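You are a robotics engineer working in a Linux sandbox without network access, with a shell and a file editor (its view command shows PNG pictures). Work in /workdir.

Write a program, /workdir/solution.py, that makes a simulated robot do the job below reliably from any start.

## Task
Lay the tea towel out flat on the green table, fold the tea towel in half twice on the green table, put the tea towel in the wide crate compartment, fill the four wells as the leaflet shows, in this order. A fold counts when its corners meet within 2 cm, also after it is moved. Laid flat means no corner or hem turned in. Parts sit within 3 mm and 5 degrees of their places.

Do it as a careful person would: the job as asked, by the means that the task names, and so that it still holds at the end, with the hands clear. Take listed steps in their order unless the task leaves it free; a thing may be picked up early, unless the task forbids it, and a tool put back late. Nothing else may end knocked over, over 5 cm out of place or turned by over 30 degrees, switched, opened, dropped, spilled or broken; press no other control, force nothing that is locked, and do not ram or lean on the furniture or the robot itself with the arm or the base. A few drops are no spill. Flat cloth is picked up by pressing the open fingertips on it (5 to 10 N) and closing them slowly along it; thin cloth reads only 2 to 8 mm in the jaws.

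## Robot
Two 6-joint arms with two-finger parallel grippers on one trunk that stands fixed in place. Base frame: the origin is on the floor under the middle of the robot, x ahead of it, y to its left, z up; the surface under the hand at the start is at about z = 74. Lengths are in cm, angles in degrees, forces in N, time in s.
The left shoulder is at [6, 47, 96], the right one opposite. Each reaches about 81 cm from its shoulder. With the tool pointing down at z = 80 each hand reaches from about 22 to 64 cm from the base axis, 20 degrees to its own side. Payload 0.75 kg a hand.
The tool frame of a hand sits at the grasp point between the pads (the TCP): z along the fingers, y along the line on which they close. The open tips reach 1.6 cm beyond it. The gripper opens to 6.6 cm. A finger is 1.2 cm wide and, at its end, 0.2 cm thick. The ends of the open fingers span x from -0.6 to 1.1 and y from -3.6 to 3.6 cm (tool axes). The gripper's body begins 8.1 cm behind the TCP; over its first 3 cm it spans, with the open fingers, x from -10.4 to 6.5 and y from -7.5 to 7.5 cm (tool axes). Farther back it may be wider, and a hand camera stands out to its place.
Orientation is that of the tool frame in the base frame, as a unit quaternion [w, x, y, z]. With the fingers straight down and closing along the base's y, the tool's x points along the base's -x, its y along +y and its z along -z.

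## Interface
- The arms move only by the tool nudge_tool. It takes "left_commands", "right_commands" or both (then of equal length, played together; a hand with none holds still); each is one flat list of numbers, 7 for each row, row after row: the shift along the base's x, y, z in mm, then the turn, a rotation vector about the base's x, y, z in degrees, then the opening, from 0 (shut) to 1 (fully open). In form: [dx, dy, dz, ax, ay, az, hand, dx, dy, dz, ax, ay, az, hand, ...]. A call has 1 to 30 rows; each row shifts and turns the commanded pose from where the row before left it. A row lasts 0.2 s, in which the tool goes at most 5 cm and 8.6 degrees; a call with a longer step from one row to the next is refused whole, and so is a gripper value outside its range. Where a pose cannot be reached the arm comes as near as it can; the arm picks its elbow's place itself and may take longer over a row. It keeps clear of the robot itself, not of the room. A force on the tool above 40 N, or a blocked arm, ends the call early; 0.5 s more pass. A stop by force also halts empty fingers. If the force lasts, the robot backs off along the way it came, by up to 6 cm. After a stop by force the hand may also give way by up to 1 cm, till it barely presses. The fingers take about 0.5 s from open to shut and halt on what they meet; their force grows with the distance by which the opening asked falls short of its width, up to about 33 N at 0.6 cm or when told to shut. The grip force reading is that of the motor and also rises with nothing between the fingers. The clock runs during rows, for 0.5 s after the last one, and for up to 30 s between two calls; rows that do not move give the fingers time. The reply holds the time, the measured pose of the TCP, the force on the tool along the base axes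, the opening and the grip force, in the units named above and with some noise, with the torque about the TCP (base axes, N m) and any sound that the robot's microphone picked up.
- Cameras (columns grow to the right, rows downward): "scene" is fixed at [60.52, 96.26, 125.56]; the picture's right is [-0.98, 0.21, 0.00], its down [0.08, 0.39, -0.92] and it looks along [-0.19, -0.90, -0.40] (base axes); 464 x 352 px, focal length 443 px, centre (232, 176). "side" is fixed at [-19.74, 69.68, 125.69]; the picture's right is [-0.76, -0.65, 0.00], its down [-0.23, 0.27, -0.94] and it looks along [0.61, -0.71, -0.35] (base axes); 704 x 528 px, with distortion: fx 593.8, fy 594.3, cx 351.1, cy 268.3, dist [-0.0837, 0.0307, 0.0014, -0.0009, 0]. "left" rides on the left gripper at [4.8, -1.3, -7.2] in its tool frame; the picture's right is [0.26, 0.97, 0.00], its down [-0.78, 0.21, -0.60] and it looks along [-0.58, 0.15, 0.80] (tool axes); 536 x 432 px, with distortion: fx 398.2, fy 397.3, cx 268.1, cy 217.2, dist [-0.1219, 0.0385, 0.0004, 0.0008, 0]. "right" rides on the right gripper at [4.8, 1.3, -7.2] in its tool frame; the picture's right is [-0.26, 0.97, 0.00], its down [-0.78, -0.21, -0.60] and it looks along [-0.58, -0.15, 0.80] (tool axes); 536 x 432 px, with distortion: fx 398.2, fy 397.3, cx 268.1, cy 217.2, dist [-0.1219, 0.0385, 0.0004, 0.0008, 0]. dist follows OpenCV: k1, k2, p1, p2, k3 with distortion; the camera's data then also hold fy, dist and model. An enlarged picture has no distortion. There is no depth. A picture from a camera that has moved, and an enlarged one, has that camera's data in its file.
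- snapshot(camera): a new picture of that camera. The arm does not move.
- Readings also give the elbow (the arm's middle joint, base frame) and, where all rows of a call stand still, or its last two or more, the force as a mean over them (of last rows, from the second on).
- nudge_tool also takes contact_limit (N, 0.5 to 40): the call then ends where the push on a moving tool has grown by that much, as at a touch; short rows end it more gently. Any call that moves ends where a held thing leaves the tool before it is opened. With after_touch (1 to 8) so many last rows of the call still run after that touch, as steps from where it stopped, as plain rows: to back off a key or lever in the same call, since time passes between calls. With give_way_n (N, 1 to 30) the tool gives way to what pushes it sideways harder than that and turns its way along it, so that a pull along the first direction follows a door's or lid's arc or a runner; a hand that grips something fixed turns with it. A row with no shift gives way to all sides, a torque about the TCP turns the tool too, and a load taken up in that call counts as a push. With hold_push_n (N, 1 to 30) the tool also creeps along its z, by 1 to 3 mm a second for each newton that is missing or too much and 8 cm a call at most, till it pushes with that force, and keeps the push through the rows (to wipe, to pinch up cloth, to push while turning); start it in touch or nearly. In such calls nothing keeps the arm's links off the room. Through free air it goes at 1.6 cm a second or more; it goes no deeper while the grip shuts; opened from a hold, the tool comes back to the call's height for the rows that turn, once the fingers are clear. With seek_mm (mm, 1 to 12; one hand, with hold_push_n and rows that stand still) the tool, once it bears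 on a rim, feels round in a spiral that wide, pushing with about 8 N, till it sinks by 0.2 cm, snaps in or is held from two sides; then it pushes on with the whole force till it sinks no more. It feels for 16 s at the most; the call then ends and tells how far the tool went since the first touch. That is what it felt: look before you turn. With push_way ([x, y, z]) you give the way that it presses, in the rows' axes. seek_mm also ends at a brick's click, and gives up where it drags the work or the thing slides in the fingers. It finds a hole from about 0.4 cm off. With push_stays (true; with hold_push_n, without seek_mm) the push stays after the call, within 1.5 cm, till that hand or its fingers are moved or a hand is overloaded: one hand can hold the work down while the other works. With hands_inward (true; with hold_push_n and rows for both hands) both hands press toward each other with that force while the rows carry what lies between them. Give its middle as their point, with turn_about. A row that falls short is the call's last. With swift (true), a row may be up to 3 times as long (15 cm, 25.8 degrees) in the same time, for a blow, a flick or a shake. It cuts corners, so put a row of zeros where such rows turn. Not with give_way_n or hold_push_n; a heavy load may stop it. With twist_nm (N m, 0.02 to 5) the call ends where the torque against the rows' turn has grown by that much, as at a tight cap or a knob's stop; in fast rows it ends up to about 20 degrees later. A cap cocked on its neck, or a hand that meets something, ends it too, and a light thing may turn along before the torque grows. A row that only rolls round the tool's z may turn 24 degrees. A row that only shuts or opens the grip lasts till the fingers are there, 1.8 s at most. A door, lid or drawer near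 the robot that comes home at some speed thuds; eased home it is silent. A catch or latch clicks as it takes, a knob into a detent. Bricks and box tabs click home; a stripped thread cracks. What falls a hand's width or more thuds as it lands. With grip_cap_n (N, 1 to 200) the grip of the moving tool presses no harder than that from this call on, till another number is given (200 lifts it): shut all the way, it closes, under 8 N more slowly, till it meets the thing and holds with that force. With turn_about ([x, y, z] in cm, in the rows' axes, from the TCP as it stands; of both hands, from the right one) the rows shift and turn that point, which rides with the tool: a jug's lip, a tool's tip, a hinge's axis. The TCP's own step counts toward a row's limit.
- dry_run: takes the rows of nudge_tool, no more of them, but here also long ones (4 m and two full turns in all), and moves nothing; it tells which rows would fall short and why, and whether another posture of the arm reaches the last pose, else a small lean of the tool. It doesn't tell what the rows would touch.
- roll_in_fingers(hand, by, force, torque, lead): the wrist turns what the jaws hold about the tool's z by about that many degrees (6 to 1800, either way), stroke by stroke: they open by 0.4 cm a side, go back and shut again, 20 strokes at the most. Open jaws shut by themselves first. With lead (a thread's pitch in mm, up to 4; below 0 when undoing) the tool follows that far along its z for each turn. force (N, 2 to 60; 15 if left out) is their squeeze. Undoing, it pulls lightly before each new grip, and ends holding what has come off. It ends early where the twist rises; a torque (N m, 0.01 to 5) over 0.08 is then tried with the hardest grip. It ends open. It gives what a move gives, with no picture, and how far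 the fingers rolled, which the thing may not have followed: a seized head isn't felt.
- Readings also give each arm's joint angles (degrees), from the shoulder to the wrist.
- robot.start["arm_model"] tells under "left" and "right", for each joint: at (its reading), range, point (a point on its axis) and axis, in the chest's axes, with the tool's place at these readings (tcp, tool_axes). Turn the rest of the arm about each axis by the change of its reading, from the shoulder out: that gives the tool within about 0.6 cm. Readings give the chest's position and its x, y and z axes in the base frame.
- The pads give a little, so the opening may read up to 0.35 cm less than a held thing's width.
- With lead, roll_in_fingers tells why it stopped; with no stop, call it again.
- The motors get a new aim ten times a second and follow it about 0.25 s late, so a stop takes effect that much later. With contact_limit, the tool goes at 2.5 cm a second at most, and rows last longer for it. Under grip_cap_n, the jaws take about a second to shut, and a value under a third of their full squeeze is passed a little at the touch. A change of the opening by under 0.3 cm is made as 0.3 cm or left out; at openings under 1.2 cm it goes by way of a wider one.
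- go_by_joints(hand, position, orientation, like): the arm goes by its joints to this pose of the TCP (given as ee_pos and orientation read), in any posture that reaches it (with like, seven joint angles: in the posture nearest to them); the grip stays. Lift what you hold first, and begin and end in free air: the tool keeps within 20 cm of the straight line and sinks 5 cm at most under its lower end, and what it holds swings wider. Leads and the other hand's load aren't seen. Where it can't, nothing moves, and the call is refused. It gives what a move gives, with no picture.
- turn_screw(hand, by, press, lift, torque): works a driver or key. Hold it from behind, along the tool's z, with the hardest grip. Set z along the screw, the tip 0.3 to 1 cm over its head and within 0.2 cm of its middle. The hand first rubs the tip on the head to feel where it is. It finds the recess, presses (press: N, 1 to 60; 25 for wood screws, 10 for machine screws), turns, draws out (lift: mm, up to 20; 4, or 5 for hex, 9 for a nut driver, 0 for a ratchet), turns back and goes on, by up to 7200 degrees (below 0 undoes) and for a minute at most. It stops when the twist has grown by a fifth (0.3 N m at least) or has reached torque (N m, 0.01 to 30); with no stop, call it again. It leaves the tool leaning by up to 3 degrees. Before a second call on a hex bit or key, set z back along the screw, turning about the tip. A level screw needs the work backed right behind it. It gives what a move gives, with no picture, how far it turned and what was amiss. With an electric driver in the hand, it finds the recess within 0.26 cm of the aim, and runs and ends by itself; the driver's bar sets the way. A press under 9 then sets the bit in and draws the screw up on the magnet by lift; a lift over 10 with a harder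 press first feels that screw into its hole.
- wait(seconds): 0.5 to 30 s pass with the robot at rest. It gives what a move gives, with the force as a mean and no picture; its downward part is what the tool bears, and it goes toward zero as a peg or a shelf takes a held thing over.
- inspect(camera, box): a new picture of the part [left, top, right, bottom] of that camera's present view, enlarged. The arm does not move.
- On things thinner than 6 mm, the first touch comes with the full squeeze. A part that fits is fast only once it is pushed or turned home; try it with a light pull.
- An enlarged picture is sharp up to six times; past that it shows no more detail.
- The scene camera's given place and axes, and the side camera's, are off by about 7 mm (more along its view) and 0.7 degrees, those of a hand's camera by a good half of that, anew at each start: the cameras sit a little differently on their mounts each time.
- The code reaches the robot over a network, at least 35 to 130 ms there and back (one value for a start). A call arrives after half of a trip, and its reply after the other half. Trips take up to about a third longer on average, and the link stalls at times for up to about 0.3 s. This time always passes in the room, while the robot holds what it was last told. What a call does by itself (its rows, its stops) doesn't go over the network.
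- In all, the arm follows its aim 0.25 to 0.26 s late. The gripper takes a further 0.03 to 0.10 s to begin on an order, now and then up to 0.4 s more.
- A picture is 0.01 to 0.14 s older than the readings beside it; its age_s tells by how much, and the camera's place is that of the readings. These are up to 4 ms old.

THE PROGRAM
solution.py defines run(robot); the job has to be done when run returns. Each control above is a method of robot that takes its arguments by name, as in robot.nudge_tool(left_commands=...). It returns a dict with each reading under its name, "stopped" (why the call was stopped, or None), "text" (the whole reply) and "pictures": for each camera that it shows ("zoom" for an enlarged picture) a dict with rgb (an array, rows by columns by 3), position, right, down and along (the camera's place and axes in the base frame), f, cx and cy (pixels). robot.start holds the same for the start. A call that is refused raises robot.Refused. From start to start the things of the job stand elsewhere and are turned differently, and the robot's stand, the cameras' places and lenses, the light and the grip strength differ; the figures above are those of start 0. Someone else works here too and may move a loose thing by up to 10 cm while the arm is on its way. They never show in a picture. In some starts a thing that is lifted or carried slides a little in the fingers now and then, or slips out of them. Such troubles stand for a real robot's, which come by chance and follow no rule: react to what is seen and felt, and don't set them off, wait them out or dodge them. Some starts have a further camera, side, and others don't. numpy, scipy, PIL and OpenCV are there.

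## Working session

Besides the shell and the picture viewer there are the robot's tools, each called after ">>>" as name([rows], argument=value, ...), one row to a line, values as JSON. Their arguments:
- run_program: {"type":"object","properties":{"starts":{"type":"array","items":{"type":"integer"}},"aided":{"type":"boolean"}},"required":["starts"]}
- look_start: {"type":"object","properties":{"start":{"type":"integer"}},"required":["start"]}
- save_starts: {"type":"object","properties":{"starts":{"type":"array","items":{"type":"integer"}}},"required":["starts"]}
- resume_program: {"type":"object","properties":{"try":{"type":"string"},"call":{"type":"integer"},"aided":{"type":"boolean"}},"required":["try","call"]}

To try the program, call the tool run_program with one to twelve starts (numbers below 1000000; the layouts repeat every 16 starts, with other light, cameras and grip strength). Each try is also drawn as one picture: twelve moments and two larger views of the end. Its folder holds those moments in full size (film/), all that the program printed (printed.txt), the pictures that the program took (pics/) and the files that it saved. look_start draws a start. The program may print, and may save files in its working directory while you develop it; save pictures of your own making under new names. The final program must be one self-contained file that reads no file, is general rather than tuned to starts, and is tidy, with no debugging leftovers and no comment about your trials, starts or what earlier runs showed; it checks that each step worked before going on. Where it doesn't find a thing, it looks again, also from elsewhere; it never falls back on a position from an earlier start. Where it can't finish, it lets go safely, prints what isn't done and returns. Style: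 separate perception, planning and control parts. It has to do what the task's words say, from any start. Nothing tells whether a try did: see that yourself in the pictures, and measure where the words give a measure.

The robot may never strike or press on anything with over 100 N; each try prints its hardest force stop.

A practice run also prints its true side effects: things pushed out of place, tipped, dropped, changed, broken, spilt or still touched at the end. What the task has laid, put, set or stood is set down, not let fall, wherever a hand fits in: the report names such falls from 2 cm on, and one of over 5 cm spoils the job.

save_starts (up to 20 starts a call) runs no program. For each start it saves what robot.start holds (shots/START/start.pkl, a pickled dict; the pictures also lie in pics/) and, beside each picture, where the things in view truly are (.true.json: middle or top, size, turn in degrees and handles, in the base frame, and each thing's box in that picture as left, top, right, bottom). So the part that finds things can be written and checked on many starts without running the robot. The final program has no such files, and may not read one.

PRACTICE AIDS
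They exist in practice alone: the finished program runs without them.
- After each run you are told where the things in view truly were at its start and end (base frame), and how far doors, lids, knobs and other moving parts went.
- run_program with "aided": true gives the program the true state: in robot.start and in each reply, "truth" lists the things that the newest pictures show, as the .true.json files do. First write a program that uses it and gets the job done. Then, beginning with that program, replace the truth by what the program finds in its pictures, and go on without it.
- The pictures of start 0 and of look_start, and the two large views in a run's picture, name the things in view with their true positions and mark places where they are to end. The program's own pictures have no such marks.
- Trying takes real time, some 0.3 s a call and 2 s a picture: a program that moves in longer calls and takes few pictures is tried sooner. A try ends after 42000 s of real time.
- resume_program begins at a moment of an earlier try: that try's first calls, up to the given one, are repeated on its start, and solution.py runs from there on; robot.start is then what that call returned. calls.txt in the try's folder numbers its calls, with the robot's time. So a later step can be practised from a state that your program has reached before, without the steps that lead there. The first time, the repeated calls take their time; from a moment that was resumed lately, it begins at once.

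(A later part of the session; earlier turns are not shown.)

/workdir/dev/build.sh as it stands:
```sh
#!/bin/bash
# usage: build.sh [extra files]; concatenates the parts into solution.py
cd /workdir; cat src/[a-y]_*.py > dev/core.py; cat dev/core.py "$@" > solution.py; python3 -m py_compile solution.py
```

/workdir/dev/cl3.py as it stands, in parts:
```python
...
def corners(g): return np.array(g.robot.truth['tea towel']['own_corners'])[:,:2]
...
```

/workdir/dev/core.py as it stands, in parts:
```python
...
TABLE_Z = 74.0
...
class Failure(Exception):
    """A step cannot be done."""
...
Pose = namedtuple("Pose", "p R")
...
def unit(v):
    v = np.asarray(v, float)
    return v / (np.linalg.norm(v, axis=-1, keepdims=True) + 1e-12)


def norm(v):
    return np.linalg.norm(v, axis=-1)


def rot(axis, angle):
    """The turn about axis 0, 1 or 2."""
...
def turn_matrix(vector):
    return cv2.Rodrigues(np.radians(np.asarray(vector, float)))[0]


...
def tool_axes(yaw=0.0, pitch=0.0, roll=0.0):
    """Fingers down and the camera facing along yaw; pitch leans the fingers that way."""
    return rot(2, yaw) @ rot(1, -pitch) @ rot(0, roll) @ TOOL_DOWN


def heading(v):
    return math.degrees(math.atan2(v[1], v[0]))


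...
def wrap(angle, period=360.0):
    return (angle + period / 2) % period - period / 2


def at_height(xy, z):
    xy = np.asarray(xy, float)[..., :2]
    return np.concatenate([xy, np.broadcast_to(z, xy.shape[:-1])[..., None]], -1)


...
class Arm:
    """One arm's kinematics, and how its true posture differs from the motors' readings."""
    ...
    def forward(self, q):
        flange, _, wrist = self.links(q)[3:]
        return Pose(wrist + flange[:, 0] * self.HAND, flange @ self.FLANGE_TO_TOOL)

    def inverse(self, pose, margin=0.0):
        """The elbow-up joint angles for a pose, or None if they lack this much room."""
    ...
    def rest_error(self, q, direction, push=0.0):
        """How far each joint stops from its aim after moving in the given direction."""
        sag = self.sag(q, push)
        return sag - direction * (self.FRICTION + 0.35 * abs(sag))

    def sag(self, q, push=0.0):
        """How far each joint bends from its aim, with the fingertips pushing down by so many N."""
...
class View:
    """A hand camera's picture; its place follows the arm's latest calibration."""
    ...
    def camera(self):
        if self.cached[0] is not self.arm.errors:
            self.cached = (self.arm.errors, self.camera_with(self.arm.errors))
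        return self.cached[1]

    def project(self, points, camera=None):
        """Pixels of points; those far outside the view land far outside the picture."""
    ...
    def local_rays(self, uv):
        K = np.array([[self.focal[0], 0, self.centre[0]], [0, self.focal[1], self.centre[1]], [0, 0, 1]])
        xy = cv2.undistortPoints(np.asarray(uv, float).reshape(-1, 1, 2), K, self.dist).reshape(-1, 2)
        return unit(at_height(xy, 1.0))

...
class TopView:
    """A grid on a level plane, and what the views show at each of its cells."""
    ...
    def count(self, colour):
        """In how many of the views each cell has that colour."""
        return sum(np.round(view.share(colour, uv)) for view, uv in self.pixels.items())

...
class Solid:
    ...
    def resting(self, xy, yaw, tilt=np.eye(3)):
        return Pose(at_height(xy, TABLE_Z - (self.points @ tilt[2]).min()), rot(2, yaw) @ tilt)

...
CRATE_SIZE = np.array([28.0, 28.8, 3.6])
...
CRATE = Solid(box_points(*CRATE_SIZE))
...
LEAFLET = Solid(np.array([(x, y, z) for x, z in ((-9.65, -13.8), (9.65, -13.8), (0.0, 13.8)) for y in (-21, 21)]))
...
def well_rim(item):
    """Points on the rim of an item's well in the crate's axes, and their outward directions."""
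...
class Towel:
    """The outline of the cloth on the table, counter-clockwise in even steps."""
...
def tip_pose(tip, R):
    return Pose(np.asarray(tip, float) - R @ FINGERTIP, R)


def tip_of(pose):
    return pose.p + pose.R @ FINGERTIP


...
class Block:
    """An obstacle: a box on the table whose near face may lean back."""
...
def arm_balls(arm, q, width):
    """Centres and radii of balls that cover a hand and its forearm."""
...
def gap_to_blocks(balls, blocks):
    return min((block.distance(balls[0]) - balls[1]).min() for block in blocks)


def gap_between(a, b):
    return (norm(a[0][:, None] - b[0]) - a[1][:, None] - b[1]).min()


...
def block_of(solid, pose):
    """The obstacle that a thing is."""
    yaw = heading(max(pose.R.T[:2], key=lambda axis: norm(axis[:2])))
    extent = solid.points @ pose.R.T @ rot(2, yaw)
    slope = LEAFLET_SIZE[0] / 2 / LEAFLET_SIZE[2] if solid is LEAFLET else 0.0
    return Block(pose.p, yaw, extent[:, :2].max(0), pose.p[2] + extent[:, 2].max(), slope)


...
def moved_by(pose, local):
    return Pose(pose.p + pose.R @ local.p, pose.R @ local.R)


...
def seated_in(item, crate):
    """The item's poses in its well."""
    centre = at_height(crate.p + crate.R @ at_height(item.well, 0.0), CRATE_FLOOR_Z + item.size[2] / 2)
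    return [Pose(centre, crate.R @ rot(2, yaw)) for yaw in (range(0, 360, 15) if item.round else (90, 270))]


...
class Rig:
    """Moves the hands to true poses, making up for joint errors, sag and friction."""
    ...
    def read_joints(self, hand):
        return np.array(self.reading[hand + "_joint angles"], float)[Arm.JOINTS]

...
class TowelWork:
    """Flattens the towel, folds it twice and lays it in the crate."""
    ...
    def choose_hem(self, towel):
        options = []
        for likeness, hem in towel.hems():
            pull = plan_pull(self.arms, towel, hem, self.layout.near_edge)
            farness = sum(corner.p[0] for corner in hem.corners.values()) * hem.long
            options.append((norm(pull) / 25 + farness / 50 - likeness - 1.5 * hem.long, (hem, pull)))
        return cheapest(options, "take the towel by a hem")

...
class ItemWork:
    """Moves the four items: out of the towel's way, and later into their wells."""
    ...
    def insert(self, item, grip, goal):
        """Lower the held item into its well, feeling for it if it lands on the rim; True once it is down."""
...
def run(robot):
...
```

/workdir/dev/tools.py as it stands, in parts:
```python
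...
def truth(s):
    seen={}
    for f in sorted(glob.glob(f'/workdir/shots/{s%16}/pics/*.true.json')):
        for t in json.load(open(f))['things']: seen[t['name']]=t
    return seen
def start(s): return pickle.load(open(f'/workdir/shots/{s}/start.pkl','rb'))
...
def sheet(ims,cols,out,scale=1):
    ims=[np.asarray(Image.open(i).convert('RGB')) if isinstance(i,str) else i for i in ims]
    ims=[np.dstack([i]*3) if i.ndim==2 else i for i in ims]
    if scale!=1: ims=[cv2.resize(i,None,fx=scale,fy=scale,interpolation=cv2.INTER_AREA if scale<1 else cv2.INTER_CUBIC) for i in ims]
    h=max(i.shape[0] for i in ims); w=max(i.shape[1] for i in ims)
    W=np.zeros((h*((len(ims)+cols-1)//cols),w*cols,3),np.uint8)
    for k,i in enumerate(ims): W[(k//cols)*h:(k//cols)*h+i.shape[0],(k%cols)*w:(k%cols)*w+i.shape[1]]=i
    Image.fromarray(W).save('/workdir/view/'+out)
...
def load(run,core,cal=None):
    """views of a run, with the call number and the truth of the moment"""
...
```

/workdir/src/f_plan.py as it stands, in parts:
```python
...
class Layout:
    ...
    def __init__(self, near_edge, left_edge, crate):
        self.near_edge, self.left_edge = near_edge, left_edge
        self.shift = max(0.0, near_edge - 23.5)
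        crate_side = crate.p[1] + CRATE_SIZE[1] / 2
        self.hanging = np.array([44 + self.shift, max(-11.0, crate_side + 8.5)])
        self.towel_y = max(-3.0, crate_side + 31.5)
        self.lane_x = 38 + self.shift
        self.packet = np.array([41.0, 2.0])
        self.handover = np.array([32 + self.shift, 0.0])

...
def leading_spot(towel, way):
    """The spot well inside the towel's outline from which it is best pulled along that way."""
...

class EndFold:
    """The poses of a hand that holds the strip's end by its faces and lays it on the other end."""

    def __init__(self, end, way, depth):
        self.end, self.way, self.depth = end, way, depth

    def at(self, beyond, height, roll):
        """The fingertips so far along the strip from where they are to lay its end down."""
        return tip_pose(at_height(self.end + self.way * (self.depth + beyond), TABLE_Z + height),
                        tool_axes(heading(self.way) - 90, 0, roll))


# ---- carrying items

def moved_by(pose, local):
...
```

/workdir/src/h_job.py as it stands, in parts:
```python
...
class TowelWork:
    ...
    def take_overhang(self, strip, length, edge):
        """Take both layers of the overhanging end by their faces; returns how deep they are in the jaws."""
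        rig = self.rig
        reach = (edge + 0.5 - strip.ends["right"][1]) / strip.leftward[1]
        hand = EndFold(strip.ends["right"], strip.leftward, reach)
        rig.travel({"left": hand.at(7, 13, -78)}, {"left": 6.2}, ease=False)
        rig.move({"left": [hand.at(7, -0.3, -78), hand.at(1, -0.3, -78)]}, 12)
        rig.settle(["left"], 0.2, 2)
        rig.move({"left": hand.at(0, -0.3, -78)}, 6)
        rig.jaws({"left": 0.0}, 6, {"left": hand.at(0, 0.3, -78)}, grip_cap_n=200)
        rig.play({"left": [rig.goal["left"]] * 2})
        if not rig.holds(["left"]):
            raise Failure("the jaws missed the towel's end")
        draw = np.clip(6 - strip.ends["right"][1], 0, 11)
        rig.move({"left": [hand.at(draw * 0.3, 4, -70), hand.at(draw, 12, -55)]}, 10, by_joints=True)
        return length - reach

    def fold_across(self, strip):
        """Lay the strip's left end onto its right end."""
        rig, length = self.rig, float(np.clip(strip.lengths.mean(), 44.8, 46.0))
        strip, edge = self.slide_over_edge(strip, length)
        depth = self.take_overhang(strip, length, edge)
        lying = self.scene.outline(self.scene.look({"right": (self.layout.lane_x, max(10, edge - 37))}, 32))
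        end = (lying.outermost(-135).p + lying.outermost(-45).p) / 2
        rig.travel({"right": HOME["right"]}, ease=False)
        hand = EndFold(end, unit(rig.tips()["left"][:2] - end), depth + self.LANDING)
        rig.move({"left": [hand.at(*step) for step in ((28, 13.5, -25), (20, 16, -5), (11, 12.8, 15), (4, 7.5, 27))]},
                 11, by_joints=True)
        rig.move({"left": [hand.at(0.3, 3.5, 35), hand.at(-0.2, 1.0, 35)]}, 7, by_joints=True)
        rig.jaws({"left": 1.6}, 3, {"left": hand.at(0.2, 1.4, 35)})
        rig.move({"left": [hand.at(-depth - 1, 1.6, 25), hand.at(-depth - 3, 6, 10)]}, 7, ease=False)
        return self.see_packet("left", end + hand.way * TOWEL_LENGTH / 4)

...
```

```bash
cd /workdir/dev; cat > mkheap.py <<'E'
from tools import *
import core,pickle
from core import *
from p5 import mosaic,N
out={}
for s in [0,1,2,3,4,5,8,9,12,13,14,15]:
    arms,V=load(f'005_start{s}',core); V=V[:20]; T=truth(s); c=np.array(T['tea towel']['centre']); c0=T['green table']['top']
    B=[Block((c0[0]-12.95,c0[1]-30),0,CRATE_SIZE/2,77.6)]+[Block(T[n]['centre'],T[n]['yaw'],np.array(T[n]['size'])/2+.5,80) for n in N]
    V=sorted(V,key=lambda v:norm(v.camera.p[:2]-c[:2]))[:4]
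    t=Towel(V,(c0[0]-33,-45),(80,c0[1]+58),B)
    top=TopView(V,c[:2]-30,c[:2]+30,.1); red=top.count('red')>0
    m=np.zeros(red.shape,np.uint8); cv2.fillPoly(m,[np.round((t.points-top.low)/.1)[:,::-1].astype(np.int32)],1)
    out[s]=(c[:2],(m+(red&(m>0))).astype(np.uint8))
pickle.dump(out,open('heaps.pkl','wb'))
E
python3 mkheap.py
cat > world.py <<'E'
"""drawn stand-in of the room for dry checks of the whole program"""
import sys,pickle,numpy as np,importlib.util,cv2,time,traceback
from tools import start,truth,Rot,sheet
spec=importlib.util.spec_from_file_location('sol','/workdir/solution.py'); sol=importlib.util.module_from_spec(spec); spec.loader.exec_module(sol)
S=sol; Pose=S.Pose
N=('candle tin','wax melt bar','blue matchbox','small oil bottle')
COL=dict(table=(140,170,135),cloth=(220,220,220),red=(200,90,90),wood=(200,164,105),gold=(200,172,63),lilac=(177,160,210),blue=(55,100,165),amber=(160,80,36),floor=(90,90,120))
HEAPS=pickle.load(open('/workdir/dev/heaps.pkl','rb'))
def rect(L,W):
    m=np.zeros((600,600),np.uint8); x,y=np.meshgrid(*[np.arange(-30,30,.1)]*2,indexing='ij')
    m[(abs(x)<W/2)&(abs(y)<L/2)]=1; m[(m>0)&((abs(abs(x)-W/2+1.5)<.5)|(abs(abs(x)-W/2+3.5)<.5))]=2; return m
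class World:
    Refused=RuntimeError
    def __init__(s,n,seed=0):
        s.rng=np.random.default_rng(seed+n); n%=16; s.n=n; T=truth(n); s.start=dict(start(n)); s.r=dict(s.start); s.g=S.Rig(s); s.aim=dict(s.g.aim); s.t=0; s.calls=0; s.pics=0
        s.c=np.array(T['green table']['top'][:2]); s.crate=S.CRATE.resting(s.c-[12.95,30],0)
        lf=T.get('leaflet'); s.leaf=S.LEAFLET.resting(lf['centre'][:2],lf['yaw']+90) if lf else S.LEAFLET.resting(s.crate.p[:2]+[30,2],0)
        s.items={it:it.resting(T[k]['centre'][:2],T[k]['yaw']) for it,k in zip(S.ITEMS,N)}
        like=n if n in HEAPS else min(HEAPS,key=lambda k:S.norm(HEAPS[k][0]-T['tea towel']['centre'][:2]))
        s.cloth=[np.array(T['tea towel']['centre'][:2]),0.,HEAPS[like][1]]; s.held={}; s.ims=[]; s.least={}; s.mounts={}; s.stage='start'; s.slip=0
        for h in S.HANDS:
            v=S.View(s.start['pictures'][h],s.g.arms[h],s.g.read_joints(h),6.6); s.mounts[h]=v
            s.mounts[h].dirs=v.local_rays(np.dstack(np.meshgrid(np.arange(536),np.arange(432))).reshape(-1,2)).astype(np.float32)
    def q(s,h): return np.array(s.r[h+'_joint angles'])[S.Arm.JOINTS]
    def tool(s,h): return s.g.arms[h].forward(s.q(h))
    def nudge_tool(s,**kw):
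        r=s.r=dict(s.r,stopped=None,text='',pictures={}); r.pop('arm_model',0); s.calls+=1
        R={h:np.reshape(kw[h+'_commands'],(-1,7)) for h in S.HANDS if h+'_commands' in kw}; n=len(next(iter(R.values()))); assert 1<=n<=30 and all(len(x)==n for x in R.values())
        for i in range(n):
          for h in R:
            row=R[h][i]; a=s.g.arms[h]
            assert S.norm(row[:3])<=50 and S.norm(row[3:6])<=8.6 and 0<=row[6]<=1,row
            s.aim[h]=Pose(s.aim[h].p+row[:3]/10,S.turn_matrix(row[3:6])@s.aim[h].R); q=a.inverse(s.aim[h],-12)
            assert q is not None,(h,s.aim[h])
            if ((q<a.low-.5)|(q>a.high+.5)).any(): print('  limit',s.stage,h,q)
            F=a.sag(q)-a.rest_error(q,1); q=np.clip(s.q(h),q+a.sag(q)-F,q+a.sag(q)+F); r[h+'_joint angles']=list(np.insert(q,2,0))
            P=a.forward(q); w=row[6]*6.6; r[h+'_opening']=max(.7 if s.stage=='pack' else .2,w)
            if h in s.held:
                it,rel,wd=s.held[h]; s.items[it]=S.moved_by(P,rel); r[h+'_opening']=max(w,wd-.15)
                slip=s.slip and s.items[it].p[2]>79.5 and s.rng.random()<s.slip
                if w>wd or slip:
                    p=s.items[it]; inwell=S.norm((S.seated_in(it,s.crate)[0].p-p.p)[:2])<.3 and not slip; z=74+it.size[2]/2+.5*inwell
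                    if abs(p.p[2]-z)>.5 or p.R[2,2]<.99: print('  released',it.name,'from %.1f'%(p.p[2]-z),'slip' if slip else '')
                    s.items[it]=Pose(S.at_height(p.p,z),S.rot(2,S.heading(p.R[:,0]))); del s.held[h]
                    if slip:
                        r[h+'_opening']=.01
                        if s.rng.random()<.5: s.items[it]=it.resting(p.p[:2]+s.rng.normal(0,2,2),s.rng.uniform(0,360),S.rot(0,90))
            elif w<.1:
                for it,p in s.items.items():
                    loc=(p.p+it.points@p.R.T-P.p)@P.R
                    if loc[:,0].min()<.25<loc[:,0].max() and abs(loc[:,1]).max()<3.6 and loc[:,2].min()<1.4<loc[:,2].max()+1:
                        s.held[h]=(it,Pose(P.R.T@(p.p-P.p),P.R.T@p.R),np.ptp(loc[:,1])); r[h+'_opening']=np.ptp(loc[:,1])-.15
          B={h:S.arm_balls(s.g.arms[h],s.q(h),r[h+'_opening']) for h in S.HANDS}; near=lambda k,v:s.least.__setitem__((s.stage,k),min(s.least.get((s.stage,k),9),v))
          near('hands',S.gap_between(*B.values()))
          for h in R:
            near('stand',S.gap_to_blocks(B[h],[S.STAND])); near('leaf',S.gap_to_blocks(B[h],[S.block_of(S.LEAFLET,s.leaf)]))
            near('body-table',(B[h][0][8:,2]-B[h][1][8:]).min()-74 if S.tip_of(s.tool(h))[1]<s.c[1]+57 else 9)
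            near('body-crate',S.gap_to_blocks((B[h][0][8:],B[h][1][8:]),[S.block_of(S.CRATE,s.crate)]))
            for it,p in s.items.items():
                if it.name not in s.stage and s.stage!='clear': near(it.name,S.gap_to_blocks(B[h],[S.block_of(it,p)]))
        s.t+=n*.2+.6; r['t']=s.t; return r
    def snapshot(s,camera):
        s.pics+=1; v=s.mounts[camera]; v.q=s.q(camera); v.cached=(None,None); cam=v.camera; d=v.dirs@cam.R.T.astype(np.float32)
        k=np.where(d[:,2]<-.01,(74.05-cam.p[2])/np.minimum(d[:,2],-.01),1e4); xy=cam.p[:2]+d[:,:2]*k[:,None]
        im=np.where((abs(xy-s.c)<[34,59]).all(1)[:,None],COL['table'],COL['floor']).astype(np.uint8)
        if s.cloth:
            ij=np.clip(np.round(((xy-s.cloth[0])@S.rot(2,s.cloth[1])[:2,:2]+30)/.1),0,599).astype(int); m=s.cloth[2][ij[:,0],ij[:,1]]
            cl=lambda im:(im.__setitem__(m==1,COL['cloth']),im.__setitem__(m==2,COL['red']))
            cl(im)
        im=im.reshape(432,536,3)
        def paint(pts,col):
            if ((pts-cam.p)@cam.R[:,2]).min()>1: cv2.fillConvexPoly(im,cv2.convexHull(np.round(v.project(pts)*16).astype(np.int32)),col,shift=4)
        dense=lambda P:np.vstack([a+(b-a)*t for a in P for b in P for t in (.25,.5)]+[P])
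        paint(dense(s.leaf.p+S.LEAFLET.points@s.leaf.R.T),COL['cloth']); paint(dense(s.crate.p+S.CRATE.points@s.crate.R.T),COL['wood'])
        for it in S.ITEMS: paint(s.crate.p+S.well_rim(it)[:,:3]@s.crate.R.T,(120,98,63))
        if s.cloth and s.stage in('pack','wells') and S.norm(s.cloth[0]-s.crate.p[:2])<9: cl(im.reshape(-1,3))
        for it,p in sorted(s.items.items(),key=lambda x:-S.norm(x[1].p-cam.p)):
            for part in it.parts:
                P=p.p+part@p.R.T
                if 74.3<p.p[2]-it.size[2]/2<77 and S.norm((p.p-s.crate.p)[:2])<16: P[:,2]=np.maximum(P[:,2],77.6)
                paint(P,COL[it.colour])
        im=np.clip(im+s.rng.normal(0,1.5,im.shape),0,255).astype(np.uint8); s.ims.append(im)
        return dict(pictures={camera:dict(s.start['pictures'][camera],rgb=im,position=cam.p,right=cam.R[:,0],down=cam.R[:,1],along=cam.R[:,2])})
W=None
def hook(cls,name,before=None,after=None):
    f=getattr(cls,name)
    def g(self,*a,**k):
        t=W.t
        if before: before(self,*a)
        r=f(self,*a,**k)
        if after: after(self,r,*a)
        return r
    setattr(cls,name,g)
S.calibrate_by_features=lambda arms,m:1.; S.Matches=lambda v:None
def stage(n): return lambda self,*a:(setattr(W,'stage',n if isinstance(n,str) else n(*a)),W.times.append((W.stage,round(W.t))))
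def lie(xy,a,L,Wd): W.cloth=[np.array(xy)+W.rng.normal(0,.5,2),a+W.rng.normal(0,2),rect(L,Wd)]
def skid(self,r,hand,poses,*a):
    p,q=S.tip_of(poses[0])[:2],S.tip_of(poses[-1])[:2]; d=S.wrap(S.heading(poses[-1].R[:,1])-S.heading(poses[0].R[:,1]))
    W.cloth[0]=q+S.rot(2,d)[:2,:2]@(W.cloth[0]-p); W.cloth[1]+=d
hook(S.Rig,'skid',after=skid)
T_=S.TowelWork
hook(S.ItemWork,'clear_table',stage('clear')); hook(T_,'flatten',stage('flatten')); hook(T_,'fold_lengthwise',stage('fold1')); hook(T_,'fold_across',stage('fold2')); hook(T_,'pack',stage('pack')); hook(S.ItemWork,'fill_well',stage(lambda it:'well '+it.name))
hook(T_,'trail',after=lambda self,r,*a:lie(self.layout.hanging+[0,13],0,30,29))
def let_go(self,r,pinches,*a):
    L=W.lay; tips=[S.tip_of(W.tool(h))[:2] for h in pinches]
    if W.stage=='flatten': lie([43.5+L.shift,L.towel_y],0,45.2,31.2)
    if W.stage=='fold1': lie(np.mean(tips,0)-[7.5,0],0,45.2,15.9)
    if W.stage=='pack': W.cloth=[(W.crate.p+W.crate.R@S.at_height(S.COMPARTMENT,0.))[:2],90,rect(22.6,15.9)]
hook(S.Rig,'let_go',after=let_go); hook(T_,'__init__',after=lambda self,r,*a:setattr(W,'lay',self.layout))
def overhang(self,r,strip,length,edge):
    tip=S.tip_of(W.tool('left')); W.end=strip.ends['right']+strip.leftward*np.clip(6-strip.ends['right'][1],0,11)*.8; W.cloth=[W.end+strip.leftward*15,S.heading(strip.leftward)-90,rect(30,15.9)]; W.way=strip.leftward
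hook(T_,'take_overhang',after=overhang)
hook(T_,'see_packet',before=lambda self,hand,spot:lie(W.end+W.way*11.3,S.heading(W.way)-90,22.6,15.9) if hand=='left' else None)
if __name__=='__main__':
    np.set_printoptions(precision=2)
    for n in map(int,[a for a in sys.argv[1:] if a.isdigit()]):
        W=World(n); W.times=[]; W.slip=.03*('slip' in sys.argv); t0=time.process_time(); print('== start',n)
        try: S.run(W)
        except Exception: print(traceback.format_exc()[-900:])
        print('  t %.0f cpu %.0f calls %d pics %d'%(W.t,time.process_time()-t0,W.calls,W.pics),[t for _,t in W.times],{k:round(float(v),1) for k,v in W.least.items() if v<.8})
        print('  wells',[round(float(S.norm(p.p-S.seated_in(it,W.crate)[0].p)),2) for it,p in W.items.items()])
        sheet(W.ims[20:68],8,'w.png',.4)
E
cd /workdir && dev/build.sh && cd dev && time python3 world.py 3
```

```text
== start 3
  t 458 cpu 20 calls 222 pics 60 [26, 105, 163, 186, 234, 282, 325, 371, 415] {}
  wells [0.06, 0.11, 0.14, 0.16]
real	0m16.420s
user	0m20.761s
sys	0m0.475s
```

```bash
cd /workdir/dev; export OMP_NUM_THREADS=1 OPENBLAS_NUM_THREADS=1; (python3 world.py 0 1 2 4 5 6 7 8 > /tmp/a.txt 2>&1 &  python3 world.py 9 10 11 12 13 14 15 > /tmp/b.txt 2>&1; wait); cat /tmp/a.txt /tmp/b.txt | cut -c1-260
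```

```text
== start 0
Stopped: the left hand cannot reach [38.  7. 76.]. Not done: fold it again, put it in the crate, put the candle tin in its well, put the wax melt bar in its well, put the matchbox in its well, put the oil bottle in its well.
  t 211 cpu 10 calls 98 pics 37 [26, 74, 143, 166] {}
  wells [85.68, 92.25, 96.11, 89.53]
== start 1
Stopped: the left hand cannot reach [38.  7. 76.]. Not done: fold it again, put it in the crate, put the candle tin in its well, put the wax melt bar in its well, put the matchbox in its well, put the oil bottle in its well.
  t 219 cpu 9 calls 101 pics 36 [26, 95, 152, 175] {}
  wells [96.33, 95.52, 93.61, 89.67]
== start 2
  t 463 cpu 15 calls 224 pics 54 [25, 96, 171, 194, 242, 290, 337, 380, 420] {('flatten', 'stand'): 0.2}
  wells [0.09, 0.02, 0.14, 0.16]
== start 4
Stopped: the left hand cannot reach [38.  7. 76.]. Not done: fold it again, put it in the crate, put the candle tin in its well, put the wax melt bar in its well, put the matchbox in its well, put the oil bottle in its well.
  t 216 cpu 9 calls 99 pics 37 [26, 77, 149, 172] {}
  wells [86.86, 72.31, 96.03, 95.13]
== start 5
Stopped: there is no way to move the wax melt bar. Not done: look over the table, lay the towel flat, fold it, fold it again, put it in the crate, put the candle tin in its well, put the wax melt bar in its well, put the matchbox in its well, put the oil bottl
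  t 71 cpu 8 calls 35 pics 30 [25] {}
  wells [93.31, 81.59, 88.52, 89.69]
== start 6
Stopped: the left hand cannot reach [41.  8. 79.]. Not done: fold it again, put it in the crate, put the candle tin in its well, put the wax melt bar in its well, put the matchbox in its well, put the oil bottle in its well.
  t 191 cpu 10 calls 85 pics 34 [27, 67, 123, 146] {('fold2', 'wax melt bar'): 0.2}
  wells [92.54, 69.89, 95.71, 89.54]
== start 7
Stopped: the left hand cannot reach [38.  8. 76.]. Not done: fold it again, put it in the crate, put the candle tin in its well, put the wax melt bar in its well, put the matchbox in its well, put the oil bottle in its well.
  t 213 cpu 10 calls 98 pics 37 [26, 76, 145, 168] {('flatten', 'hands'): -0.2, ('fold2', 'wax melt bar'): -2.9}
  wells [91.27, 88.59, 88.24, 97.25]
== start 8
Stopped: the left hand cannot reach [41.  7. 79.]. Not done: fold it again, put it in the crate, put the candle tin in its well, put the wax melt bar in its well, put the matchbox in its well, put the oil bottle in its well.
  t 221 cpu 10 calls 98 pics 37 [26, 82, 154, 176] {}
  wells [91.27, 95.22, 98.54, 87.72]
== start 9
Stopped: the left hand cannot reach [38.  7. 76.]. Not done: fold it again, put it in the crate, put the candle tin in its well, put the wax melt bar in its well, put the matchbox in its well, put the oil bottle in its well.
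  t 216 cpu 9 calls 99 pics 37 [26, 77, 149, 172] {('fold2', 'wax melt bar'): -1.6}
  wells [94.8, 90.6, 93.44, 89.47]
== start 10
  released wax melt bar from 10.1 
Stopped: the first fold is not even. Not done: fold it, fold it again, put it in the crate, put the candle tin in its well, put the wax melt bar in its well, put the matchbox in its well, put the oil bottle in its well.
  t 152 cpu 7 calls 70 pics 33 [26, 58, 127] {('fold1', 'wax melt bar'): -2.0}
  wells [94.76, 75.18, 92.85, 89.48]
== start 11
Stopped: the first fold is not even. Not done: fold it, fold it again, put it in the crate, put the candle tin in its well, put the wax melt bar in its well, put the matchbox in its well, put the oil bottle in its well.
  t 254 cpu 11 calls 118 pics 47 [26, 76, 227] {('flatten', 'stand'): 0.7, ('fold1', 'wax melt bar'): -0.3}
  wells [86.77, 80.93, 96.08, 95.15]
== start 12
Stopped: the left hand cannot reach [38.  8. 76.]. Not done: fold it again, put it in the crate, put the candle tin in its well, put the wax melt bar in its well, put the matchbox in its well, put the oil bottle in its well.
  t 209 cpu 10 calls 98 pics 37 [26, 73, 141, 164] {('flatten', 'hands'): -0.1}
  wells [86.86, 84.97, 96.09, 95.13]
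== start 13
Stopped: the towel does not lie flat. Not done: lay the towel flat, fold it, fold it again, put it in the crate, put the candle tin in its well, put the wax melt bar in its well, put the matchbox in its well, put the oil bottle in its well.
  t 109 cpu 9 calls 60 pics 42 [26, 92] {}
  wells [95.82, 87.32, 93.0, 96.92]
== start 14
Stopped: the left hand cannot reach [38.  4. 79.]. Not done: fold it again, put it in the crate, put the candle tin in its well, put the wax melt bar in its well, put the matchbox in its well, put the oil bottle in its well.
  t 216 cpu 11 calls 99 pics 37 [26, 76, 149, 172] {('flatten', 'stand'): 0.6, ('flatten', 'wax melt bar'): -2.9, ('fold2', 'wax melt bar'): -1.7}
  wells [94.96, 70.62, 97.25, 101.85]
== start 15
Stopped: the left hand cannot reach [38.  8. 76.]. Not done: fold it again, put it in the crate, put the candle tin in its well, put the wax melt bar in its well, put the matchbox in its well, put the oil bottle in its well.
  t 197 cpu 10 calls 88 pics 36 [26, 61, 130, 153] {('flatten', 'wax melt bar'): -0.1, ('fold2', 'wax melt bar'): 0.7}
  wells [93.26, 82.45, 91.68, 88.51]
```

```bash
cd /workdir/dev; sed -i 's/floor=(90,90,120)/floor=(82,82,82)/' world.py; python3 - <<'E'
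from tools import *
import core
from core import *
a=Arm('left',start(0))
for x in (38,41,43,44.5):
  for roll in (35,25,15,5):
    r=[]
    for h in (1,3.5,7.5):
        ok=[y for y in np.arange(-10,30,.5) if a.inverse(tip_pose((x,y,74+h),tool_axes(0,0,roll)),1) is not None]
        r.append(min(ok))
    print(x,roll,r)
for yaw in (0,):
  for pitch in (0,10,20):
    print('pitch',pitch,[min(y for y in np.arange(-10,30,.5) if a.inverse(tip_pose((x,y,76),tool_axes(0,pitch,35)),1) is not None) for x in (38,43)])
E
grep -n "def fold2E" -A32 cl7.py cl6.py cl5.py | head -70
```

```text
38 35 [np.float64(10.5), np.float64(9.5), np.float64(9.5)]
38 25 [np.float64(6.5), np.float64(6.0), np.float64(6.5)]
38 15 [np.float64(2.5), np.float64(2.5), np.float64(3.0)]
38 5 [np.float64(-1.0), np.float64(-1.0), np.float64(-0.5)]
41 35 [np.float64(12.5), np.float64(11.5), np.float64(11.5)]
41 25 [np.float64(8.5), np.float64(8.0), np.float64(8.5)]
41 15 [np.float64(4.5), np.float64(4.5), np.float64(5.0)]
41 5 [np.float64(1.0), np.float64(1.0), np.float64(1.5)]
43 35 [np.float64(14.0), np.float64(13.0), np.float64(13.0)]
43 25 [np.float64(10.0), np.float64(10.0), np.float64(10.0)]
43 15 [np.float64(6.0), np.float64(6.5), np.float64(6.5)]
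43 5 [np.float64(2.5), np.float64(2.5), np.float64(3.0)]
44.5 35 [np.float64(15.0), np.float64(14.5), np.float64(14.5)]
44.5 25 [np.float64(11.5), np.float64(11.0), np.float64(11.5)]
44.5 15 [np.float64(7.5), np.float64(7.5), np.float64(8.0)]
44.5 5 [np.float64(4.0), np.float64(4.0), np.float64(4.5)]
pitch 0 [np.float64(10.0), np.float64(13.5)]
pitch 10 [np.float64(8.0), np.float64(11.5)]
pitch 20 [np.float64(7.0), np.float64(9.5)]
cl5.py:63:def fold2E(g,d,side=7.4,over=3.6,tilt=35,apex=16,edge=55.):
cl5.py-64-    h='left'
cl5.py-65-    def axis(C):
cl5.py-66-        Rt,Lf=sorted([(C[0]+C[1])/2,(C[2]+C[3])/2],key=lambda p:p[1]); return Rt,Lf,unit(Lf-Rt)
cl5.py-67-    Rt,Lf,u=axis(corners(g)); a=Lf-across(u)*7.4*d-u*5.8
cl5.py-68-    g.travel({'right':HOME['right']},ease=False)
cl5.py-69-    skid(g,h,(a,heading(u)-180),(np.array([37.,edge+over-5.8]),-90))
cl5.py-70-    g.travel({h:plan_look(g.arms[h],(37,edge-2),28,g.blocks),'right':plan_look(g.arms['right'],(37,edge+over-43),30,g.blocks)},{x:6.6 for x in HANDS}); [g.look(x) for x in HANDS]; C=both(g,'overhang')
cl5.py-71-    Rt,Lf,u=axis(C); w=-across(u)*d; gap=.9; t=(edge+gap-(Rt+w*side)[1])/u[1]; tip=Rt+w*side+u*t; inner=45-t; yaw=heading(u)-90; g.robot.say('inner',inner,tip)
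cl5.py-72-    P=lambda xy,z,roll,yaw=yaw:tip_pose(at_height(xy,z),tool_axes(yaw,0,roll))
cl5.py-73-    g.travel({h:P(tip+u*7,87,-78),'right':HOME['right']},{h:6.2},ease=False); g.move({h:[P(tip+u*7,73.7,-78),P(tip+u*1,73.7,-78)]},12); g.settle([h],.2,2); g.look(h)
cl5.py-74-    g.move({h:P(tip,73.7,-78)},6); g.jaws({h:0},6,{h:P(tip,74.3,-78)}); g.play({h:[g.goal[h]]*2}); rep(g,[h],'edge grip'); g.look(h); C=both(g,'gripped2')
cl5.py-75-    if not g.holds_cloth(h): raise Failure('no edge grip')
cl5.py-76-    R=22.5-inner
cl5.py-77-    def arc(C,a,z,roll):
cl5.py-78-        c=axis(C)[0] if not idx else C[idx].mean(0); v=unit(tip-w*side-c); return P(c-across(v)*side*d+v*(inner+a),74+z,roll,heading(v)-90)
cl5.py-79-    idx=[0,1] if C[0,1]<C[3,1] else [2,3]
cl5.py-80-    g.move({h:[arc(C,2*R-1,2.5,-68),arc(C,2*R-5,7,-50),arc(C,2*R-12,apex*.8,-25),arc(C,R,apex,-5)]},12,True); g.look(h); C=both(g,'apex2')
cl5.py-81-    g.move({h:[arc(C,11,apex*.8,15),arc(C,4,7.5,tilt-8)]},10,True); g.look(h); C=both(g,'over2')
cl5.py-82-    g.move({h:[arc(C,.3,3.5,tilt),arc(C,-.2,1.0,tilt)]},7,True); rep(g,[h],'down'); g.look(h); both(g,'held2')
cl5.py-83-    g.jaws({h:1.6},3,{h:arc(C,.2,1.4,tilt)}); g.move({h:[arc(C,-inner-1,1.6,tilt-10),arc(C,-inner-3,6,tilt-25)]},7,ease=False)
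cl5.py-84-    C=both(g,'FOLD2'); g.robot.say('GAP2',C-C.mean(0),round(norm(C[:,None]-C).max(),2)); c=C.mean(0)
cl5.py-85-    g.travel({h:plan_look(g.arms[h],(37,c[1]+8),32,g.blocks)},{h:6.6}); g.look(h); return u
```

```bash
cd /workdir; python3 - <<'E'
import re
p='src/f_plan.py'; s=open(p).read()
old=s[s.index("class EndFold:"):s.index("# ---- carrying items")]
new='''class EndFold:
    """The poses of a hand that holds the strip's end by its faces and lays it on the other end."""

    def __init__(self, arm, end, way, depth):
        self.arm, self.end, self.way, self.depth = arm, end, way, depth

    def at(self, beyond, height, roll):
        """The fingertips so far along the strip from where they are to lay its end down, rolled as reach allows."""
        tip = at_height(self.end + self.way * (self.depth + beyond), TABLE_Z + height)
        poses = [tip_pose(tip, tool_axes(heading(self.way) - 90, 0, roll - less)) for less in range(0, 40, 2)]
        return next((pose for pose in poses if self.arm.inverse(pose, 1) is not None), poses[0])


'''
s=s.replace(old,new).replace("self.lane_x = 38 + self.shift","self.lane_x = 38.0")
open(p,'w').write(s)
p='src/h_job.py'; s=open(p).read()
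s=s.replace('EndFold(strip.ends','EndFold(self.arms["left"], strip.ends').replace('EndFold(end, unit','EndFold(self.arms["left"], end, unit').replace('np.clip(6 - strip.ends["right"][1], 0, 11)','np.clip(8 - strip.ends["right"][1], 0, 15)')
open(p,'w').write(s)
p='dev/world.py'; s=open(p).read()
s=s.replace("np.clip(6-strip.ends['right'][1],0,11)*.8","(np.clip(8-strip.ends['right'][1],0,15)+2)")
open(p,'w').write(s)
E
dev/build.sh; cd dev; cat > wall.sh <<'E'
#!/bin/bash
export OMP_NUM_THREADS=1 OPENBLAS_NUM_THREADS=1; cd /workdir/dev
python3 world.py 0 1 2 3 4 5 6 7 "$@" > /tmp/a.txt 2>&1 &  python3 world.py 8 9 10 11 12 13 14 15 "$@" > /tmp/b.txt 2>&1; wait; cat /tmp/a.txt /tmp/b.txt | sed 's/Not done.*//' | cut -c1-260
E
chmod +x wall.sh; ./wall.sh
```

```text
== start 0
  t 462 cpu 14 calls 219 pics 53 [26, 74, 143, 166, 214, 262, 308, 360, 413] {('well matchbox', 'oil bottle'): 0.6}
  wells [0.04, 0.05, 0.03, 0.09]
== start 1
  t 471 cpu 15 calls 218 pics 52 [26, 95, 152, 175, 222, 270, 319, 369, 421] {}
  wells [0.02, 0.04, 0.04, 0.05]
== start 2
  t 463 cpu 14 calls 224 pics 54 [25, 96, 171, 194, 242, 290, 337, 380, 420] {('flatten', 'stand'): 0.2}
  wells [0.09, 0.02, 0.13, 0.14]
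== start 3
  t 446 cpu 16 calls 218 pics 52 [26, 93, 151, 174, 222, 270, 313, 359, 400] {}
  wells [0.06, 0.11, 0.13, 0.14]
== start 4
  t 472 cpu 18 calls 226 pics 54 [26, 89, 161, 184, 231, 280, 327, 374, 421] {}
  wells [0.07, 0.03, 0.04, 0.02]
== start 5
  t 429 cpu 17 calls 205 pics 51 [25, 77, 135, 158, 206, 254, 300, 346, 387] {('well candle tin', 'matchbox'): 0.8}
  wells [0.07, 0.08, 0.07, 0.11]
== start 6
  t 453 cpu 12 calls 211 pics 51 [27, 83, 138, 161, 209, 257, 303, 353, 404] {('well matchbox', 'oil bottle'): 0.5}
  wells [0.04, 0.04, 0.04, 0.06]
== start 7
  t 474 cpu 14 calls 225 pics 54 [26, 91, 159, 182, 230, 278, 324, 373, 425] {('flatten', 'hands'): -0.3, ('well wax melt bar', 'candle tin'): 0.8}
  wells [0.04, 0.03, 0.01, 0.08]
== start 8
  t 466 cpu 14 calls 214 pics 53 [26, 82, 154, 176, 223, 272, 319, 367, 416] {}
  wells [0.02, 0.05, 0.04, 0.09]
== start 9
  t 477 cpu 14 calls 226 pics 54 [26, 94, 165, 188, 236, 284, 329, 377, 427] {}
  wells [0.03, 0.02, 0.05, 0.08]
== start 10
  t 463 cpu 17 calls 217 pics 53 [26, 80, 149, 172, 220, 268, 315, 365, 413] {('well wax melt bar', 'candle tin'): 0.6}
  wells [0.09, 0.02, 0.03, 0.12]
== start 11
  t 492 cpu 21 calls 229 pics 57 [26, 103, 177, 200, 248, 296, 343, 392, 442] {}
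  wells [0.05, 0.03, 0.02, 0.13]
== start 12
  t 467 cpu 15 calls 224 pics 54 [26, 89, 158, 181, 229, 277, 322, 371, 417] {('flatten', 'hands'): -0.2}
  wells [0.03, 0.06, 0.03, 0.09]
== start 13
Stopped: the towel does not lie flat. 
  t 109 cpu 8 calls 60 pics 42 [26, 92] {}
  wells [95.82, 87.32, 93.07, 96.99]
== start 14
  t 483 cpu 16 calls 225 pics 54 [26, 93, 166, 189, 236, 286, 332, 383, 431] {('flatten', 'stand'): 0.4, ('well wax melt bar', 'oil bottle'): 0.7}
  wells [0.03, 0.08, 0.07, 0.09]
== start 15
  t 463 cpu 13 calls 216 pics 53 [26, 78, 147, 170, 218, 266, 313, 361, 414] {}
  wells [0.04, 0.03, 0.03, 0.08]
```

```bash
cd /workdir/dev; python3 - <<'E'
p='world.py'; s=open(p).read()
s=s.replace("if __name__=='__main__':","""def fail(self,*a): Exception.__init__(self,*a); print('  Failure t=%.0f'%W.t,*a,[f.name for f in traceback.extract_stack()[-7:-1] if f.name!='g'])
S.Failure.__init__=fail
if __name__=='__main__':""")
s=s.replace("near=lambda k,v:s.least.__setitem__((s.stage,k),min(s.least.get((s.stage,k),9),v))","near=s.near")
s=s.replace("    def q(s,h):","""    def near(s,k,v):
        if v<.5 and v<s.least.get((s.stage,k),9): s.where[k]=[f.name for f in traceback.extract_stack()[:-2] if f.name!='g'][-6:-1]+[S.tip_of(s.tool(h)).round(0).tolist() for h in S.HANDS]
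        s.least[s.stage,k]=min(s.least.get((s.stage,k),9),v)
    def q(s,h):""").replace("s.least={};","s.least={}; s.where={};").replace("        sheet(W.ims","        for k,v in W.where.items(): print('  near',k,v)\n        sheet(W.ims")
open(p,'w').write(s)
E
python3 world.py 13 7 12 2 14| cut -c1-250
```

```text
== start 13
  Failure t=97 the left hand cannot slide the towel ['<module>', 'run', 'flatten', 'pull_nearer', 'plan_skid']
  Failure t=98 the left hand cannot slide the towel ['<module>', 'run', 'flatten', 'pull_nearer', 'plan_skid']
  Failure t=99 the left hand cannot slide the towel ['<module>', 'run', 'flatten', 'pull_nearer', 'plan_skid']
  Failure t=100 the left hand cannot slide the towel ['<module>', 'run', 'flatten', 'pull_nearer', 'plan_skid']
  Failure t=102 the left hand cannot slide the towel ['<module>', 'run', 'flatten', 'pull_nearer', 'plan_skid']
  Failure t=103 the left hand cannot slide the towel ['<module>', 'run', 'flatten', 'pull_nearer', 'plan_skid']
  Failure t=104 the left hand cannot slide the towel ['<module>', 'run', 'flatten', 'pull_nearer', 'plan_skid']
  Failure t=105 the left hand cannot slide the towel ['<module>', 'run', 'flatten', 'pull_nearer', 'plan_skid']
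  Failure t=106 the towel does not lie flat ['<module>', 'run', 'flatten']
Stopped: the towel does not lie flat. Not done: lay the towel flat, fold it, fold it again, put it in the crate, put the candle tin in its well, put the wax melt bar in its well, put the matchbox in its well, put the oil bottle in its well.
  t 109 cpu 12 calls 60 pics 42 [26, 92] {}
  wells [95.82, 87.32, 93.07, 96.99]
== start 7
  t 474 cpu 20 calls 225 pics 54 [26, 91, 159, 182, 230, 278, 324, 373, 425] {('flatten', 'hands'): -0.3, ('well wax melt bar', 'candle tin'): 0.8}
  wells [0.04, 0.03, 0.01, 0.08]
  near hands ['take_long_hem', 'trail', 'carry', 'move', 'follow', [55.0, 10.0, 77.0], [47.0, -5.0, 77.0]]
== start 12
  t 467 cpu 17 calls 224 pics 54 [26, 89, 158, 181, 229, 277, 322, 371, 417] {('flatten', 'hands'): -0.2}
  wells [0.03, 0.06, 0.03, 0.09]
  near hands ['take_long_hem', 'trail', 'carry', 'move', 'follow', [53.0, 9.0, 79.0], [46.0, -7.0, 79.0]]
== start 2
  t 463 cpu 18 calls 224 pics 54 [25, 96, 171, 194, 242, 290, 337, 380, 420] {('flatten', 'stand'): 0.2}
  wells [0.09, 0.02, 0.13, 0.14]
  near stand ['run', 'flatten', 'take_long_hem', 'pinch', 'pinch', [50.0, 7.0, 73.0], [28.0, -3.0, 73.0]]
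== start 14
  t 483 cpu 18 calls 225 pics 54 [26, 93, 166, 189, 236, 286, 332, 383, 431] {('flatten', 'stand'): 0.4, ('well wax melt bar', 'oil bottle'): 0.7}
  wells [0.03, 0.08, 0.07, 0.09]
  near stand ['run', 'flatten', 'take_long_hem', 'pinch', 'pinch', [48.0, 4.0, 73.0], [30.0, -10.0, 73.0]]
```

```bash
cd /workdir/dev; cat > /tmp/pull.py <<'E'
import sys; sys.path.insert(0,'/workdir/dev')
import world
from world import *
class Done(Exception): pass
def pn(self,towel,pull):
    st=S.leading_spot(towel,S.unit(pull)); hem=self.choose_hem(towel)[0]
    print(W.n,'centre',towel.centre.round(),'pull',pull.round(),'start',st.round(),'dist',[(round(S.norm(st-self.arms[h].shoulder[:2])),round(S.norm(st+pull-self.arms[h].shoulder[:2]))) for h in S.HANDS],[hem.corners[h].p.round() for h in S.HANDS],hem.long); raise Done
S.TowelWork.pull_nearer=pn
def tl(self,hem,d): print(W.n,'no pull',[hem.corners[h].p.round() for h in S.HANDS],hem.long); raise Done
S.TowelWork.take_long_hem=tl
S.ItemWork.clear_table=lambda s:None
for n in range(16):
    W=world.W=World(n); W.times=[]
    try: S.run(W)
    except Done: pass
E
python3 /tmp/pull.py
```

```text
0 centre [53. -5.] pull [-7.  5.] start [42.  2.] dist [(58, 50), (61, 62)] [array([61.,  6.]), array([ 52., -19.])] False
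1 no pull [array([51.,  2.]), array([ 53., -24.])] False
2 centre [42.  1.] pull [-7.  8.] start [37. 12.] dist [(47, 36), (66, 71)] [array([58., -1.]), array([ 33., -11.])] False
3 no pull [array([55., 15.]), array([ 47., -11.])] False
4 centre [45. -3.] pull [-8. 10.] start [38.  6.] dist [(52, 39), (62, 67)] [array([60., -2.]), array([ 38., -12.])] False
5 no pull [array([62., 20.]), array([51., -6.])] False
6 no pull [array([48.,  3.]), array([ 49., -24.])] False
7 centre [52. -0.] pull [-7.  5.] start [42.  6.] dist [(55, 46), (64, 65)] [array([62.,  7.]), array([ 53., -15.])] False
8 centre [51. -9.] pull [-6. 13.] start [48. -2.] dist [(64, 51), (61, 68)] [array([62.,  2.]), array([ 51., -23.])] False
9 centre [46. -3.] pull [-8.  6.] start [39.  6.] dist [(53, 43), (62, 64)] [array([60.,  2.]), array([ 39., -14.])] False
10 centre [54. -6.] pull [-9.  6.] start [44.  1.] dist [(60, 50), (61, 62)] [array([62.,  5.]), array([ 54., -20.])] False
11 centre [46. -3.] pull [-9.  5.] start [39.  5.] dist [(54, 44), (62, 62)] [array([59.,  1.]), array([ 39., -14.])] False
12 centre [49.  1.] pull [-5.  4.] start [40.  7.] dist [(52, 46), (64, 65)] [array([60.,  8.]), array([ 51., -14.])] False
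13 centre [ 52. -16.] pull [-7. 21.] start [50. -9.] dist [(71, 51), (58, 69)] [array([63., -7.]), array([ 52., -31.])] False
14 centre [ 48. -18.] pull [-12.  18.] start [41. -9.] dist [(66, 44), (52, 61)] [array([ 61., -13.]), array([ 40., -29.])] False
15 centre [49. -2.] pull [-5.  5.] start [43.  3.] dist [(57, 51), (62, 64)] [array([60.,  8.]), array([ 49., -17.])] False
```

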